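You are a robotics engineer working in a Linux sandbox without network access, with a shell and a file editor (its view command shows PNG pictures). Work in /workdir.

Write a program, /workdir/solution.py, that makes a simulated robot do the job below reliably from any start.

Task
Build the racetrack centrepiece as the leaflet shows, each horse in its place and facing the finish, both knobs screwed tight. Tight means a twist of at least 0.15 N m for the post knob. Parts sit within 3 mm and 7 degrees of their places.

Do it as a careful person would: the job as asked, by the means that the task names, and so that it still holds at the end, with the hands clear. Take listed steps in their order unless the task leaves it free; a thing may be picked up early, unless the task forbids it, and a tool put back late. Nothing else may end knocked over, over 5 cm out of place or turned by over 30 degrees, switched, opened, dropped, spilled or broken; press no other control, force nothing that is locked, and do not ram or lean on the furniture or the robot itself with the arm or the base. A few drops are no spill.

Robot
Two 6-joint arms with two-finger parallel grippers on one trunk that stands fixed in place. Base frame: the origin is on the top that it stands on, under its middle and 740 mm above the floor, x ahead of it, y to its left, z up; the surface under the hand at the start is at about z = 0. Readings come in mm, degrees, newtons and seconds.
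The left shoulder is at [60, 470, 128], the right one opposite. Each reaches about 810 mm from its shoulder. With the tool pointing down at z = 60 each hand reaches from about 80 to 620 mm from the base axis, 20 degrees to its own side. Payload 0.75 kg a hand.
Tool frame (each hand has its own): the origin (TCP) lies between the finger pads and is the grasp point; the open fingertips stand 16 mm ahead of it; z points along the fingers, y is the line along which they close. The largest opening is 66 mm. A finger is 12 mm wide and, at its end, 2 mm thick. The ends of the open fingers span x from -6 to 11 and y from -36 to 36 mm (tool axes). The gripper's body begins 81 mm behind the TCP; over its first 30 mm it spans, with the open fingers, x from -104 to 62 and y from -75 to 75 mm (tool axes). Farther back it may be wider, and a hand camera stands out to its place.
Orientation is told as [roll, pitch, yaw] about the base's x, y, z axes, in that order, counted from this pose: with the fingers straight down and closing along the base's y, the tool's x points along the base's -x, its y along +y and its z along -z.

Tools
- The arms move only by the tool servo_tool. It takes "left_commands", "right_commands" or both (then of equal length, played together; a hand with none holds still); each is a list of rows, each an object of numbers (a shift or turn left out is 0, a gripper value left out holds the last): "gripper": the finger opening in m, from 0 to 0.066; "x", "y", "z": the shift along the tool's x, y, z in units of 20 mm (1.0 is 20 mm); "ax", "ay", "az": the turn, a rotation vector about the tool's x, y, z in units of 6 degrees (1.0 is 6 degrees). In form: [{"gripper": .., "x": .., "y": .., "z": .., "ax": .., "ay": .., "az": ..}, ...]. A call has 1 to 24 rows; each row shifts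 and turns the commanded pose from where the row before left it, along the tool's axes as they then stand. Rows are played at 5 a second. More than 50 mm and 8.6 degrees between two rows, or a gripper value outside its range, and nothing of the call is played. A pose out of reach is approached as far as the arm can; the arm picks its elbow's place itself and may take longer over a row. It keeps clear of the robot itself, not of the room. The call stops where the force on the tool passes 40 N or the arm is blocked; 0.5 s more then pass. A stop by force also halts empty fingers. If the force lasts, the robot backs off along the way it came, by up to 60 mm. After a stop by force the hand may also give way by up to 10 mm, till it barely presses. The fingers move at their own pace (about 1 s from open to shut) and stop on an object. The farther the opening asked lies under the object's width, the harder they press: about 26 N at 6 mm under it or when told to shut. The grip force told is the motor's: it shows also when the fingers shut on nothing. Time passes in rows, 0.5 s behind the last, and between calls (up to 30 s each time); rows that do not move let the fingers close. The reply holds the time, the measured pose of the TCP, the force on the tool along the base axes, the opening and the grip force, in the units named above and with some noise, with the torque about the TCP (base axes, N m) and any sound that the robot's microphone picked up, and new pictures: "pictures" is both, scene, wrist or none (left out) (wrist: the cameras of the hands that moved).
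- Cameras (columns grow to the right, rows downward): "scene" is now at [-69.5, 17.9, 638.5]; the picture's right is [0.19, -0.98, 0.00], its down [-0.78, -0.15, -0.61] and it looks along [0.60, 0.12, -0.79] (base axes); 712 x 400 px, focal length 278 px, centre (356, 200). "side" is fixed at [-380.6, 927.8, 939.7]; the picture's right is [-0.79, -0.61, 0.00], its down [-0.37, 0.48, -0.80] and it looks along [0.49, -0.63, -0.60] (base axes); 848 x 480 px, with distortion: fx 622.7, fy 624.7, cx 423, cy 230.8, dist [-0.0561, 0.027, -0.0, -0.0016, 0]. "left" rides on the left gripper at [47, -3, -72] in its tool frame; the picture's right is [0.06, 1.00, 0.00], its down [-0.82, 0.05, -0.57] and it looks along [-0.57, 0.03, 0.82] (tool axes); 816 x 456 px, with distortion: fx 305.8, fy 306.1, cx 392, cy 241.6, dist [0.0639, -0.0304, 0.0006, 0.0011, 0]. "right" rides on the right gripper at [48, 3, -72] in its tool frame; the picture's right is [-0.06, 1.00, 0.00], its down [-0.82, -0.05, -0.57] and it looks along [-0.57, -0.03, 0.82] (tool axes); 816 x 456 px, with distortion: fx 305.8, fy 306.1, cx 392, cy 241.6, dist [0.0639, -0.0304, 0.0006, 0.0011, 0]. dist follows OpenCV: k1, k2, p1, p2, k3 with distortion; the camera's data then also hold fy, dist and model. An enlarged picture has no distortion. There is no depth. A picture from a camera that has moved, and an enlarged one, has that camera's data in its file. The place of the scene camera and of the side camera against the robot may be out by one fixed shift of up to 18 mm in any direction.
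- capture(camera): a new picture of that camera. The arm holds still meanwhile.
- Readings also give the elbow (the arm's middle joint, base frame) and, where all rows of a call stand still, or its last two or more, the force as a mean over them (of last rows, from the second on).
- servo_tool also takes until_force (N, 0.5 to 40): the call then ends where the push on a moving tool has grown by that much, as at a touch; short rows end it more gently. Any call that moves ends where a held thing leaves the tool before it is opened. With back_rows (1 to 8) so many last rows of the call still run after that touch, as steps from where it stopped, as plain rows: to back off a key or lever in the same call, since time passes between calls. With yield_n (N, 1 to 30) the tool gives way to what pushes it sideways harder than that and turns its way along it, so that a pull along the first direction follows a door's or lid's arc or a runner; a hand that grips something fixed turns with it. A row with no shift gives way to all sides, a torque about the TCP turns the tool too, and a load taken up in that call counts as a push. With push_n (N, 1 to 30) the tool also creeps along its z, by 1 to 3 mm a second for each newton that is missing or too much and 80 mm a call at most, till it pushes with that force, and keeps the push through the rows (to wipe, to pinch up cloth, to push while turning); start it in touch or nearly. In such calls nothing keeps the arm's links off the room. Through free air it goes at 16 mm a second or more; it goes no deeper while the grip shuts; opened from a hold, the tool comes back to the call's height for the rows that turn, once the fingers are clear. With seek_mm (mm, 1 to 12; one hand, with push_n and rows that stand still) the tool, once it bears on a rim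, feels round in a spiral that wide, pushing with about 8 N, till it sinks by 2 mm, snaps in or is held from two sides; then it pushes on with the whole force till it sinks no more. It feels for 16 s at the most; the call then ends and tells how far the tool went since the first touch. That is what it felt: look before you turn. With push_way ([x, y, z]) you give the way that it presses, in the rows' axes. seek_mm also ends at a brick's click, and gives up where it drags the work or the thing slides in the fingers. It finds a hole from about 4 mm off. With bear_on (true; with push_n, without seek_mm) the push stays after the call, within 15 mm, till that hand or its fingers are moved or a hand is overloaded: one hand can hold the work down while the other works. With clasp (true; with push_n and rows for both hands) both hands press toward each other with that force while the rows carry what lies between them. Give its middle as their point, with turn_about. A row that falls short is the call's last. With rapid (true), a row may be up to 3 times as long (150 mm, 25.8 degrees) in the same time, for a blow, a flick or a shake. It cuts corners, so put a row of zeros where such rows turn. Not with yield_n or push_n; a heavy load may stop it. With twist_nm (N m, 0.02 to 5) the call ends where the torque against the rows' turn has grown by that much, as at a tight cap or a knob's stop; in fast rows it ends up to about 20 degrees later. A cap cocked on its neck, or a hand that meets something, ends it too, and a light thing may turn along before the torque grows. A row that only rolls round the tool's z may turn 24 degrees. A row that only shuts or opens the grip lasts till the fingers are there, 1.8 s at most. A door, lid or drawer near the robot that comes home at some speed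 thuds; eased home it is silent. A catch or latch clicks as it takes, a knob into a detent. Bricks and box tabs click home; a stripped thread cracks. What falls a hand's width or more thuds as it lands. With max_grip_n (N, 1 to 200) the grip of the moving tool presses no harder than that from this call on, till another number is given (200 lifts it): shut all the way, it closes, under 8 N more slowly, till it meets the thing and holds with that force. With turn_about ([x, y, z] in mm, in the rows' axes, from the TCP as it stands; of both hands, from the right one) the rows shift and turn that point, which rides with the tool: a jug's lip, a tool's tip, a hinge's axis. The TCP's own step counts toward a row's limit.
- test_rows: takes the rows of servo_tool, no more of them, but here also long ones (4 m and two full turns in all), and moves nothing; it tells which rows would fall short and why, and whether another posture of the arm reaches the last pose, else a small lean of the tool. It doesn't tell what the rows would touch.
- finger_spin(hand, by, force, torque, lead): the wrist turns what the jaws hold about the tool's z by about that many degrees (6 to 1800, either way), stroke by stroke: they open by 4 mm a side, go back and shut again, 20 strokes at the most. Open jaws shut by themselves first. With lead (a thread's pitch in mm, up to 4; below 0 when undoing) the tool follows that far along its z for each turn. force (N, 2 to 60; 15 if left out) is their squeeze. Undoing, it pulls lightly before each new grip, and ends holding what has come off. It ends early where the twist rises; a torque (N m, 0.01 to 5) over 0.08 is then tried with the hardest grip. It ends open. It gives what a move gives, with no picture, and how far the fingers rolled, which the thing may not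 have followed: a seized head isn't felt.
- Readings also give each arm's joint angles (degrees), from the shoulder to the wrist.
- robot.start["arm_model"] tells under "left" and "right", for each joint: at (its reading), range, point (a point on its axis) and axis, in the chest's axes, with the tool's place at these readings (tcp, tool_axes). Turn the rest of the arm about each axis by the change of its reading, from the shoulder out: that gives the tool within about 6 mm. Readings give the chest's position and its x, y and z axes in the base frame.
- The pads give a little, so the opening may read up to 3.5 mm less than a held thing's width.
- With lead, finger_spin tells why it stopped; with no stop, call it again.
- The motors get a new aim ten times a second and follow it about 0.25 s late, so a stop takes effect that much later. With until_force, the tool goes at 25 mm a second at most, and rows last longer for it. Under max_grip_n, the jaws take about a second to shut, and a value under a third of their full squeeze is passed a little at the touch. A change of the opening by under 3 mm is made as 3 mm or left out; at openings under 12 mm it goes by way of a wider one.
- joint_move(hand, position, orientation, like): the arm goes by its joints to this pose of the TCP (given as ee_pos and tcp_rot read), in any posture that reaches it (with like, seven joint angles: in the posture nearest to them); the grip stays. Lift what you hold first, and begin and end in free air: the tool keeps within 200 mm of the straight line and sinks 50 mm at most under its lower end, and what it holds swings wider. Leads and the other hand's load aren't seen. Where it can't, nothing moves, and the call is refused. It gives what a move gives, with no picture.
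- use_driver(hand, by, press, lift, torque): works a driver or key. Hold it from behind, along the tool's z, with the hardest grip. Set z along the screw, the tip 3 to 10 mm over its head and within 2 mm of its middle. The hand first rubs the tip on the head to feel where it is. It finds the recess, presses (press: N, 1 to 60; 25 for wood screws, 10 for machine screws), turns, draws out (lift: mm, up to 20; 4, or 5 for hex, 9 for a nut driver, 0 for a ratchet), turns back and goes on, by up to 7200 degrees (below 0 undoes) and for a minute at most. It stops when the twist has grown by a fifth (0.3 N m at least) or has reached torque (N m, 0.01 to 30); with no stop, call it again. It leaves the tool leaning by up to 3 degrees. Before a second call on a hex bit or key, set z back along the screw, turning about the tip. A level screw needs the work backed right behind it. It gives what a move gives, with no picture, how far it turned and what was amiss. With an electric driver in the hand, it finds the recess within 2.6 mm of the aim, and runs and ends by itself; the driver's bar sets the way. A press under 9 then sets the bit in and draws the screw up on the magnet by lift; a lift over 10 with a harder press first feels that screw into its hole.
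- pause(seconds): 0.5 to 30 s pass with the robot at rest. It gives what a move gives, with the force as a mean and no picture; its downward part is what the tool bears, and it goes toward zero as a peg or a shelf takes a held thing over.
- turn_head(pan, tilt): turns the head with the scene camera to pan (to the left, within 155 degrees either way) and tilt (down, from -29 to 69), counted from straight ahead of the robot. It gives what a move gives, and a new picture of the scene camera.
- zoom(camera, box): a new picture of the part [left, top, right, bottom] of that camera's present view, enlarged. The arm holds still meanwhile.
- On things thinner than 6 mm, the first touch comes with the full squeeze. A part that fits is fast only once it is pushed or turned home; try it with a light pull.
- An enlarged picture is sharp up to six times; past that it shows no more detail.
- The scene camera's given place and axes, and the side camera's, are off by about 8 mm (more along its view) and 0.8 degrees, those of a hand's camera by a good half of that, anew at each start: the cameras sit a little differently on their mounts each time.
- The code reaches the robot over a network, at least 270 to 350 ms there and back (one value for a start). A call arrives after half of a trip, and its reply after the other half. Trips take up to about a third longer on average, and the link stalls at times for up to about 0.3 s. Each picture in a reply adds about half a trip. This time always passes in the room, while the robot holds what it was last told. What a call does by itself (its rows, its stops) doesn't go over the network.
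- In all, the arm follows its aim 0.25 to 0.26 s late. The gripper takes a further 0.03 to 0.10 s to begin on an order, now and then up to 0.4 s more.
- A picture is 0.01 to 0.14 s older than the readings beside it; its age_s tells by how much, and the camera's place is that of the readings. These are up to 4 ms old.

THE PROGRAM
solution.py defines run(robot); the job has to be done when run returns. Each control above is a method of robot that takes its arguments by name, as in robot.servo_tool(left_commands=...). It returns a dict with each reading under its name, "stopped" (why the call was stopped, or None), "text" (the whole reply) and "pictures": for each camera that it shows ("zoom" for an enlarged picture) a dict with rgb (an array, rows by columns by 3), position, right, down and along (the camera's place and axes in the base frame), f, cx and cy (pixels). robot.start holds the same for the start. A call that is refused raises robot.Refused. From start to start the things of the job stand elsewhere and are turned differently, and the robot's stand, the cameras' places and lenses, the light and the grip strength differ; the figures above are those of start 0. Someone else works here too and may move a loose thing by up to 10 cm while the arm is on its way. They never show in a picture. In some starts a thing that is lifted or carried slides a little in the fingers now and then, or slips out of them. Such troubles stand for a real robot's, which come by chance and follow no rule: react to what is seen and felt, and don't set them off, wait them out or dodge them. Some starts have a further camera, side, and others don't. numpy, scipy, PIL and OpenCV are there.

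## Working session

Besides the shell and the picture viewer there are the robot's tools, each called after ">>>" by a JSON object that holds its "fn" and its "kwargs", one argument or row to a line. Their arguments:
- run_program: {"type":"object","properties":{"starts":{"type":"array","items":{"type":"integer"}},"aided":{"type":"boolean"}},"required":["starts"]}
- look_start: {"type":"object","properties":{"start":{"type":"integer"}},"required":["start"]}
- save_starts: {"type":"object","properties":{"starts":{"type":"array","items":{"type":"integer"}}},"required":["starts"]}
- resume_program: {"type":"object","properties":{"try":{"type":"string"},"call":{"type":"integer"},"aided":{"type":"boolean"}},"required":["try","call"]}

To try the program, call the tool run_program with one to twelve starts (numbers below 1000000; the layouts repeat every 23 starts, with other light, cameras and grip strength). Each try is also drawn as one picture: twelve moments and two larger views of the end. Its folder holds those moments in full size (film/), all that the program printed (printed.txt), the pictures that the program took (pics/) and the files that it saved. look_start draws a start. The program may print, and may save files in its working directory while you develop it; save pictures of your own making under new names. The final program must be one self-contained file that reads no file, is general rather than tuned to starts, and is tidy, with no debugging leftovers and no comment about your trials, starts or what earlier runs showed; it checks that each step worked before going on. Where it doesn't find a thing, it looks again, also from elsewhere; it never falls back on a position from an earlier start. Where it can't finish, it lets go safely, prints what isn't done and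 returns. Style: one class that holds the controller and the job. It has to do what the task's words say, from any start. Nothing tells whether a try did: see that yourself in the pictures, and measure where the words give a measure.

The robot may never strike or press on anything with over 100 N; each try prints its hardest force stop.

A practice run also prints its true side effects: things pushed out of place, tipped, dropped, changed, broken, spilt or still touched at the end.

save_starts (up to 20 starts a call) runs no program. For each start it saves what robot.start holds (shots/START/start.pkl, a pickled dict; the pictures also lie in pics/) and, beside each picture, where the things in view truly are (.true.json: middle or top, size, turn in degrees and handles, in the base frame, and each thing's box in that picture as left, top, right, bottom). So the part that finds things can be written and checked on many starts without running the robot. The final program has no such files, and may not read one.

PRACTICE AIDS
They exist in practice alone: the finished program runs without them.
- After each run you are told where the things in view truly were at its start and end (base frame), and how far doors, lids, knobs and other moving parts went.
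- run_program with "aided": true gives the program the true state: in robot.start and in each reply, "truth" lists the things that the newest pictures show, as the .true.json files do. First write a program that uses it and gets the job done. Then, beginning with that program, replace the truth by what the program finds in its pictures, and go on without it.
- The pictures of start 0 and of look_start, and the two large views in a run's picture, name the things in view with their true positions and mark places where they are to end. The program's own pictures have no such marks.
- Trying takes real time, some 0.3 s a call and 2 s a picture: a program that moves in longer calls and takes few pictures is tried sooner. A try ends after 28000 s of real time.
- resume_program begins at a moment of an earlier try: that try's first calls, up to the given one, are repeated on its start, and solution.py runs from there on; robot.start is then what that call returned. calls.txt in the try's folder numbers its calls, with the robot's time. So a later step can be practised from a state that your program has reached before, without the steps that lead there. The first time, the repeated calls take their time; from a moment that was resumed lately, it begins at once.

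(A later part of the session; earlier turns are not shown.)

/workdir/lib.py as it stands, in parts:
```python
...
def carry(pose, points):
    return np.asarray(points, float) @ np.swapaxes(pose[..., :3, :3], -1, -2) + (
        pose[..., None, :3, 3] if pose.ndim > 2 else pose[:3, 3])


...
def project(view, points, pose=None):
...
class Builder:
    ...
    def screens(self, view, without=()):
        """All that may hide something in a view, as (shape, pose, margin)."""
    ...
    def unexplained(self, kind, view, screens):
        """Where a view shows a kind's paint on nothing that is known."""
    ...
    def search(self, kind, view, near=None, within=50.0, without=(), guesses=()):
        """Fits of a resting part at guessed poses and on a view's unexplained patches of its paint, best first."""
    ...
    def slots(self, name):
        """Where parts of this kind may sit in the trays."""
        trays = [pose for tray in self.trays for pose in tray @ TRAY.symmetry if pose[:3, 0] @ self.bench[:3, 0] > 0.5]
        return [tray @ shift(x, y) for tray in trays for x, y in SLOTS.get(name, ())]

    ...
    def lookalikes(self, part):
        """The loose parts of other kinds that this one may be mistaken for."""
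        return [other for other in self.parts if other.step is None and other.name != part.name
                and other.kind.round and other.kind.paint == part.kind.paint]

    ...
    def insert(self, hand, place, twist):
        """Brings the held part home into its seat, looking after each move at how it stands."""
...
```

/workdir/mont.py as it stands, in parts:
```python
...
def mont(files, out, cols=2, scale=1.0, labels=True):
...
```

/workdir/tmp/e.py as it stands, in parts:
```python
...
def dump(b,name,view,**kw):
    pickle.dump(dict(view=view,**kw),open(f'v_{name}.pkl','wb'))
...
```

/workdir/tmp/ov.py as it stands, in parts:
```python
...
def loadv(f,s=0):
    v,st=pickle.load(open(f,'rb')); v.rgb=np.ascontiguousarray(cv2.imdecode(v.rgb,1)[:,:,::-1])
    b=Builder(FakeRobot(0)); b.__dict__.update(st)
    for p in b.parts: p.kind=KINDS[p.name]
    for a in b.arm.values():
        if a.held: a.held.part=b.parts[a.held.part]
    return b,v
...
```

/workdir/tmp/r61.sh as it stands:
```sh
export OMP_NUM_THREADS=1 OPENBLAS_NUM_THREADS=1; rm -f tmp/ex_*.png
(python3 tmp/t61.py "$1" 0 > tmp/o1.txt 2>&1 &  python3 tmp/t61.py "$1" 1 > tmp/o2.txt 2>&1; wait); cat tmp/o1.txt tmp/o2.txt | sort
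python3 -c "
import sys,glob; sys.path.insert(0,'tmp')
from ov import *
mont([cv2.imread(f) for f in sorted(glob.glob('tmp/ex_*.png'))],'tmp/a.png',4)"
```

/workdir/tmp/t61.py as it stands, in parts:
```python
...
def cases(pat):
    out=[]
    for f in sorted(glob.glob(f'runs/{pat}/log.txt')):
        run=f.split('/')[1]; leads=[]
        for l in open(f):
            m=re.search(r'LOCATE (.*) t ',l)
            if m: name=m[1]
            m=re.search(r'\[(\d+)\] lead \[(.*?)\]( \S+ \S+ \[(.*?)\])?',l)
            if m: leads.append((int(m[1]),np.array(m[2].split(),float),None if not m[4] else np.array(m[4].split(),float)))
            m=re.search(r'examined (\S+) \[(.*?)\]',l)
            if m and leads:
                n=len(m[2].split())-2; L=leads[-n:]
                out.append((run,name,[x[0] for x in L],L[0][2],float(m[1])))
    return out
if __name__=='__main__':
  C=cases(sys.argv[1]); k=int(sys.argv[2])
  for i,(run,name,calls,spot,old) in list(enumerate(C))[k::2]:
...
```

View /workdir/tmp/a.png

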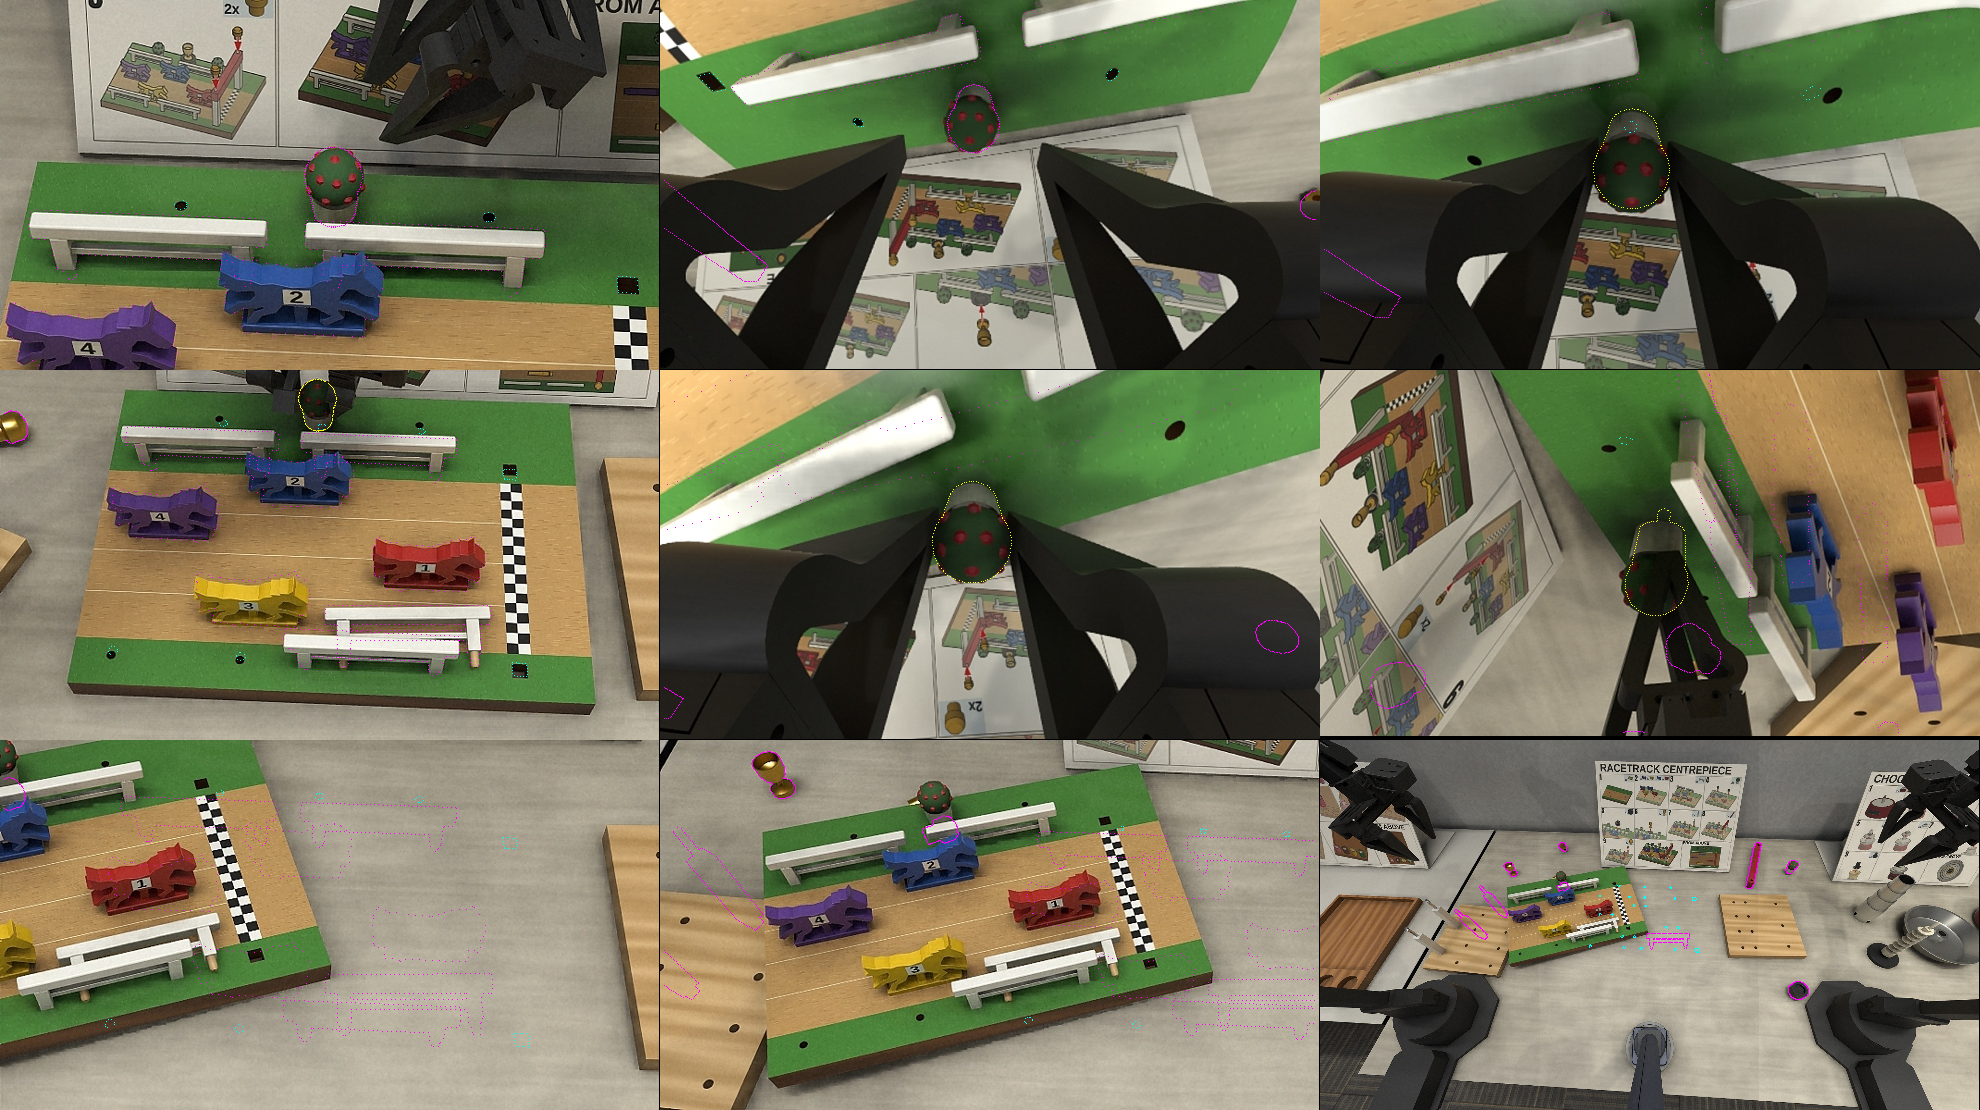

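```bash
cd /workdir
grep -h -B4 -A1 -E "grip .* of 37" runs/027_start5[35]/log.txt | grep -E "grip|settle" | head -14 | tr '\n' ';'; echo; cat > tmp/t62.py <<'EOF'
# leads from the panorama after each induced drop
import sys,glob,time,re; sys.path.insert(0,'tmp')
from ov import *
np.set_printoptions(precision=2,suppress=True,linewidth=200)
def drops(pat='027_*'):
    out=[]
    for f in sorted(glob.glob(f'runs/{pat}/log.txt')):
        run=f.split('/')[1]; cur=None
        for l in open(f):
            m=re.search(r'DROP (.*) \[(.*)\]',l)
            if m: cur=[run,m[1],np.array(m[2].split(),float)]
            if 'DROPPED' in l:
                T=eval(l.split('DROPPED')[1]); T=[t for t in T if t[2]>20] or T
                cur.append(np.array(T[0][0]) if T else None)
            m=re.search(r'\[(\d+)\] LOCATE (.*) t ',l)
            if m and cur:
                if m[2]==cur[1]: out.append(cur+[int(m[1])])
                cur=None
    return out
if __name__=='__main__':
  ims=[]
  for i,(run,name,at,true,n) in enumerate(drops()):
    b,v=loadv(f'runs/{run}/v/{n:04d}_pano.pkl')
    c=project(v,true if true is not None else at*(1,1,0)+(0,0,25)).astype(int); r=75 if true is not None else 170
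    im=cv2.resize(np.pad(v.rgb,((200,200),(200,200),(0,0)))[c[1]+200-r:c[1]+200+r,c[0]+200-r:c[0]+200+r,::-1],(200,200),interpolation=cv2.INTER_CUBIC)
    cv2.putText(im,'%d %s %s'%(i,run[-2:],name),(3,12),0,.45,(0,255,255)); ims.append(im)
  mont(ims,'tmp/a.png',9)
EOF
python3 tmp/t62.py
```

```text
  settle [ 0.62 -1.31 -0.33] 1.45;  grip 41.9 of 37;  settle [0.33 0.63 0.56] 0.72;  grip 41.2 of 37;  settle [-0.79  0.88 -0.22] 1.18;  grip 41.2 of 37;  settle [-0.64  0.61 -0.85] 0.88;  grip 41.2 of 37;
```

View /workdir/tmp/a.png

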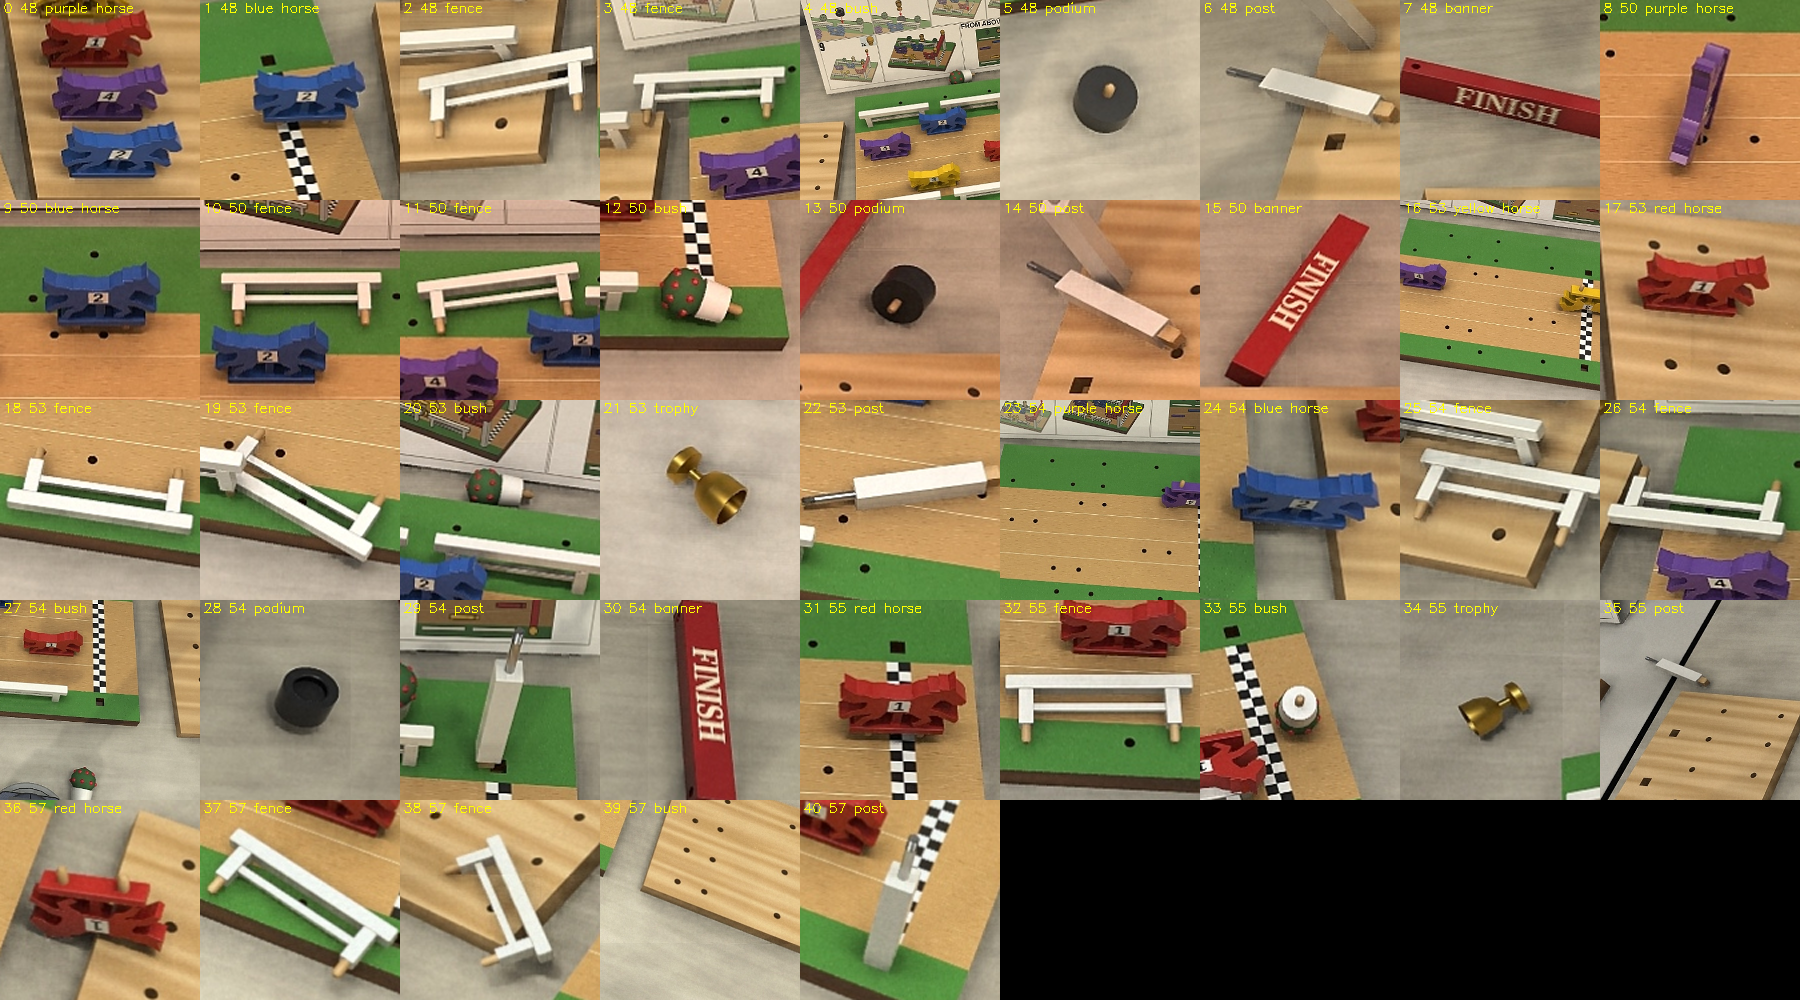

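```bash
cd /workdir && cat > tmp/t63.py <<'EOF'
import sys; sys.path.insert(0,'tmp')
from t62 import *
KNOWN={4:(502,-38,13),16:(282,-115,27),23:(310,-53,40),27:(55,-60,13),35:(420,590,8)}
ims=[]
D=drops()
for i in (map(int,sys.argv[2:]) if sys.argv[1]=='x' else range(int(sys.argv[1]),len(D),2)):
    run,name,at,true,n=D[i]
    true=np.array(KNOWN.get(i,true if true is not None else at),float)
    b,v=loadv(f'runs/{run}/v/{n:04d}_pano.pkl'); b.first_view=loadv(sorted(glob.glob(f'runs/{run}/v/*_pano.pkl'))[0])[1]
    part=next(p for p in b.parts if p.name==name and p.pose is None)
    t=time.time()
    if hasattr(b,'leads'): L=[(w,carry(p,part.kind.centre)) for w,p in b.leads(part,v,b.changes(v))]
    else: L=[(f.worth,f.centre) for f in b.search(part.kind,v,without=b.lookalikes(part),guesses=b.slots(name)) if f.worth>0.2 and (f.cover>0.4 or f.worth>0.5)]
    print('%02d'%i,name,' '.join(('*' if norm((c-true)[:2])<35 else '')+'%.2f'%w for w,c in L[:6]),end=' | ')
    if sys.argv[1]=='x':
        f=b.unexplained(part.kind,v,b.screens(v))*(b.changes(v) if hasattr(b,'changes') else 1); im=v.rgb[:,:,::-1].copy(); im[...,2]=np.maximum(im[...,2]//2,255*f); im[...,:2]//=2
        ims.append(cv2.resize(im[200:900,400:1700],None,fx=.5,fy=.5,interpolation=cv2.INTER_AREA))
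if ims: mont(ims,'tmp/a.png',3)
EOF
cat > tmp/r63.sh <<'EOF'
export OMP_NUM_THREADS=1 OPENBLAS_NUM_THREADS=1
(python3 tmp/t63.py 0 > tmp/o1.txt 2>&1 &  python3 tmp/t63.py 1 > tmp/o2.txt 2>&1; wait); cat tmp/o1.txt tmp/o2.txt | tr '|' '\n' | sed 's/^ //' | sort | tr '\n' '|'
EOF
bash tmp/r63.sh; python3 tmp/t63.py x 10 16 18 22 33 38 >/dev/null
```

```text
00 purple horse *0.80 |01 blue horse *0.76 |02 fence 0.51 0.41 0.41 0.37 0.24 0.23 |03 fence *0.64 0.48 0.42 0.38 0.37 0.25 |04 bush 0.62 |05 podium *0.85 0.42 0.32 0.28 0.25 0.24 |06 post 0.71 *0.60 0.39 0.30 0.28 0.27 |07 banner *0.96 |08 purple horse *0.50 |09 blue horse *0.73 |10 fence 0.51 0.45 0.44 0.34 0.31 0.31 |11 fence 0.51 0.50 0.45 0.36 0.30 0.23 |12 bush *0.31 |13 podium *0.87 0.53 0.51 0.49 0.31 0.30 |14 post 0.46 0.38 0.37 |15 banner *0.70 |16 yellow horse 0.37 |17 red horse *0.88 |18 fence 0.47 0.43 0.40 0.37 0.22 0.21 |19 fence 0.48 0.42 0.40 0.36 0.21 0.20 |20 bush *0.49 |21 trophy *0.63 0.42 0.31 0.30 |22 post 0.42 0.40 0.29 |23 purple horse *0.36 |24 blue horse *0.77 |25 fence 0.63 0.55 0.47 0.47 0.38 0.29 |26 fence 0.50 0.47 0.42 0.38 0.32 0.29 |27 bush *0.53 |28 podium *0.94 0.50 0.30 0.24 |29 post *0.88 0.79 0.28 0.26 0.25 |30 banner *0.86 *0.86 |31 red horse *0.81 |32 fence 0.61 0.51 0.44 0.40 0.38 0.29 |33 bush  |34 trophy *0.74 0.38 0.34 0.34 |35 post *0.58 0.43 0.37 0.22 |36 red horse *0.24 |37 fence 0.68 0.50 0.47 0.43 0.30 |38 fence 0.47 0.47 0.44 0.43 0.43 |39 bush  |40 post 0.35 0.29 0.28 0.27 0.25 0.25 |
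```

View /workdir/tmp/a.png

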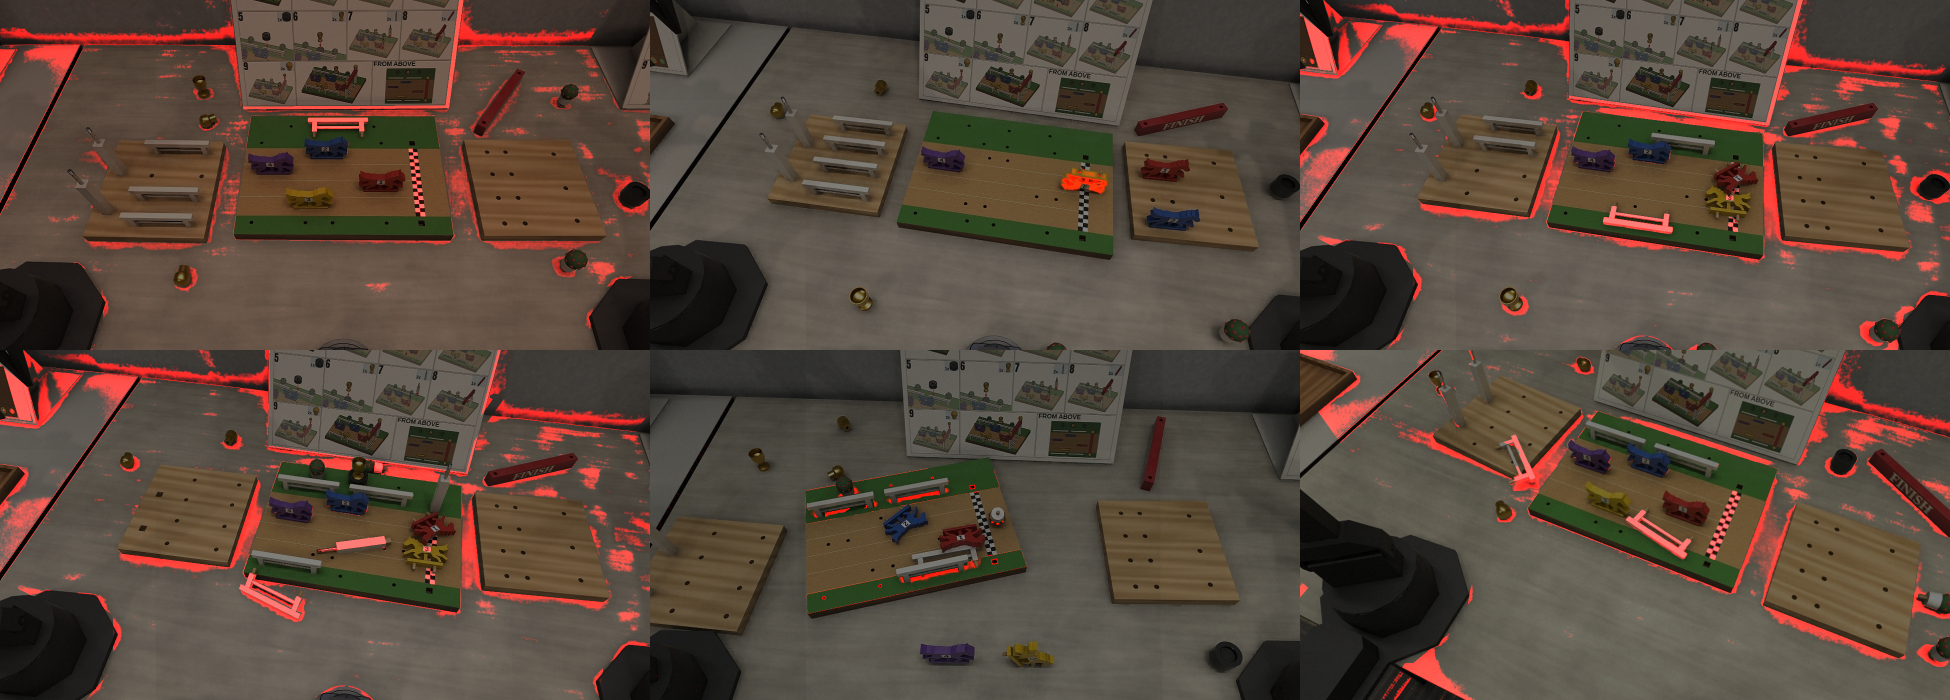

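```bash
cd /workdir && cat > tmp/t64.py <<'EOF'
# examinations near the true places of dropped parts
import sys; sys.path.insert(0,'tmp')
from t62 import *
from t61 import cases
import pickle
KNOWN={4:(502,-38,13),16:(310,-115,27),23:(310,-53,40),27:(55,-60,13),35:(420,590,8)}
C=cases('027_*'); out=[]
for i,(run,name,at,true,n) in enumerate(drops()):
    true=np.array(KNOWN.get(i,true if true is not None else at),float)
    c=[c for c in C if c[0]==run and c[1]==name and n<c[2][0]<n+400 and norm((c[3]-true)[:2])<50]
    out+=c[:2]
pickle.dump(out,open('tmp/cases27.pkl','wb')); print(len(out))
EOF
python3 tmp/t64.py; sed -i "s/  C=cases(sys.argv\[1\]); k=/  C=pickle.load(open(sys.argv[1],'rb')) if sys.argv[1].endswith('pkl') else cases(sys.argv[1]); k=/; s/    print('%02d'%i,run,name,calls,.*$/    print('%02d'%i,run[-2:],name[:5],calls[0],'%.2f>%.2f'%(old,fit.worth),'c%.2f'%fit.info[-2],'t%.0f'%angle_between(fit.pose[:3,2],(0,0,1)))/" tmp/t61.py; sed -i 's/| sort$/| sort | tr "\\n" "|"/' tmp/r61.sh; bash tmp/r61.sh tmp/cases27.pkl
```

```text
41
00 48 purpl 68 0.78>0.76 c0.69 t0|01 48 blue  165 0.72>0.70 c0.91 t1|02 48 fence 263 0.63>0.63 c0.78 t92|03 48 fence 382 0.78>0.77 c0.92 t90|04 48 bush 496 0.51>0.49 c0.63 t74|05 48 bush 546 0.68>0.68 c0.72 t82|06 48 podiu 663 0.90>0.90 c0.68 t180|07 48 banne 927 0.85>0.85 c0.96 t0|08 50 purpl 75 0.61>0.59 c0.75 t68|09 50 blue  185 0.69>0.60 c0.86 t5|10 50 fence 654 0.72>0.72 c0.90 t90|11 50 fence 857 0.65>0.65 c0.91 t90|12 50 bush 1052 0.69>0.68 c0.62 t82|13 50 podiu 1177 0.83>0.82 c0.89 t90|14 50 banne 1427 0.89>0.88 c0.85 t90|15 53 yello 102 0.39>0.58 c0.51 t176|16 53 red h 325 0.82>0.81 c0.88 t0|17 53 fence 1174 0.61>0.60 c0.83 t90|18 53 bush 1522 0.65>0.65 c0.66 t82|19 53 bush 1559 0.66>0.66 c0.74 t82|20 53 troph 1717 0.81>0.79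 c0.89 t87|21 53 post 1995 0.65>0.65 c0.84 t90|22 54 purpl 72 0.72>0.69 c0.86 t175|23 54 blue  187 0.63>0.60 c0.71 t2|24 54 fence 612 0.75>0.70 c0.87 t87|25 54 fence 638 0.75>0.69 c0.86 t88|26 54 bush 750 0.63>0.62 c0.72 t82|27 54 podiu 964 0.89>0.89 c0.99 t0|28 54 post 1095 0.70>0.69 c0.73 t0|29 54 banne 1196 0.90>0.89 c0.87 t90|30 55 red h 154 0.81>0.81 c0.86 t1|31 55 fence 325 0.71>0.70 c0.70 t90|32 55 fence 422 0.68>0.67 c0.63 t90|33 55 troph 2441 0.84>0.81 c0.88 t87|34 55 post 2566 0.73>0.72 c0.94 t90|35 57 red h 170 0.72>0.60 c0.88 t161|36 57 fence 379 0.57>0.56 c0.63 t4|37 57 fence 470 0.51>0.50 c0.45 t4|38 57 fence 768 0.42>0.41 c0.65 t180|39 57 fence 832 0.39>0.29 c0.53 t0|40 57 post 1518 0.61>0.60 c0.37 t0|
```

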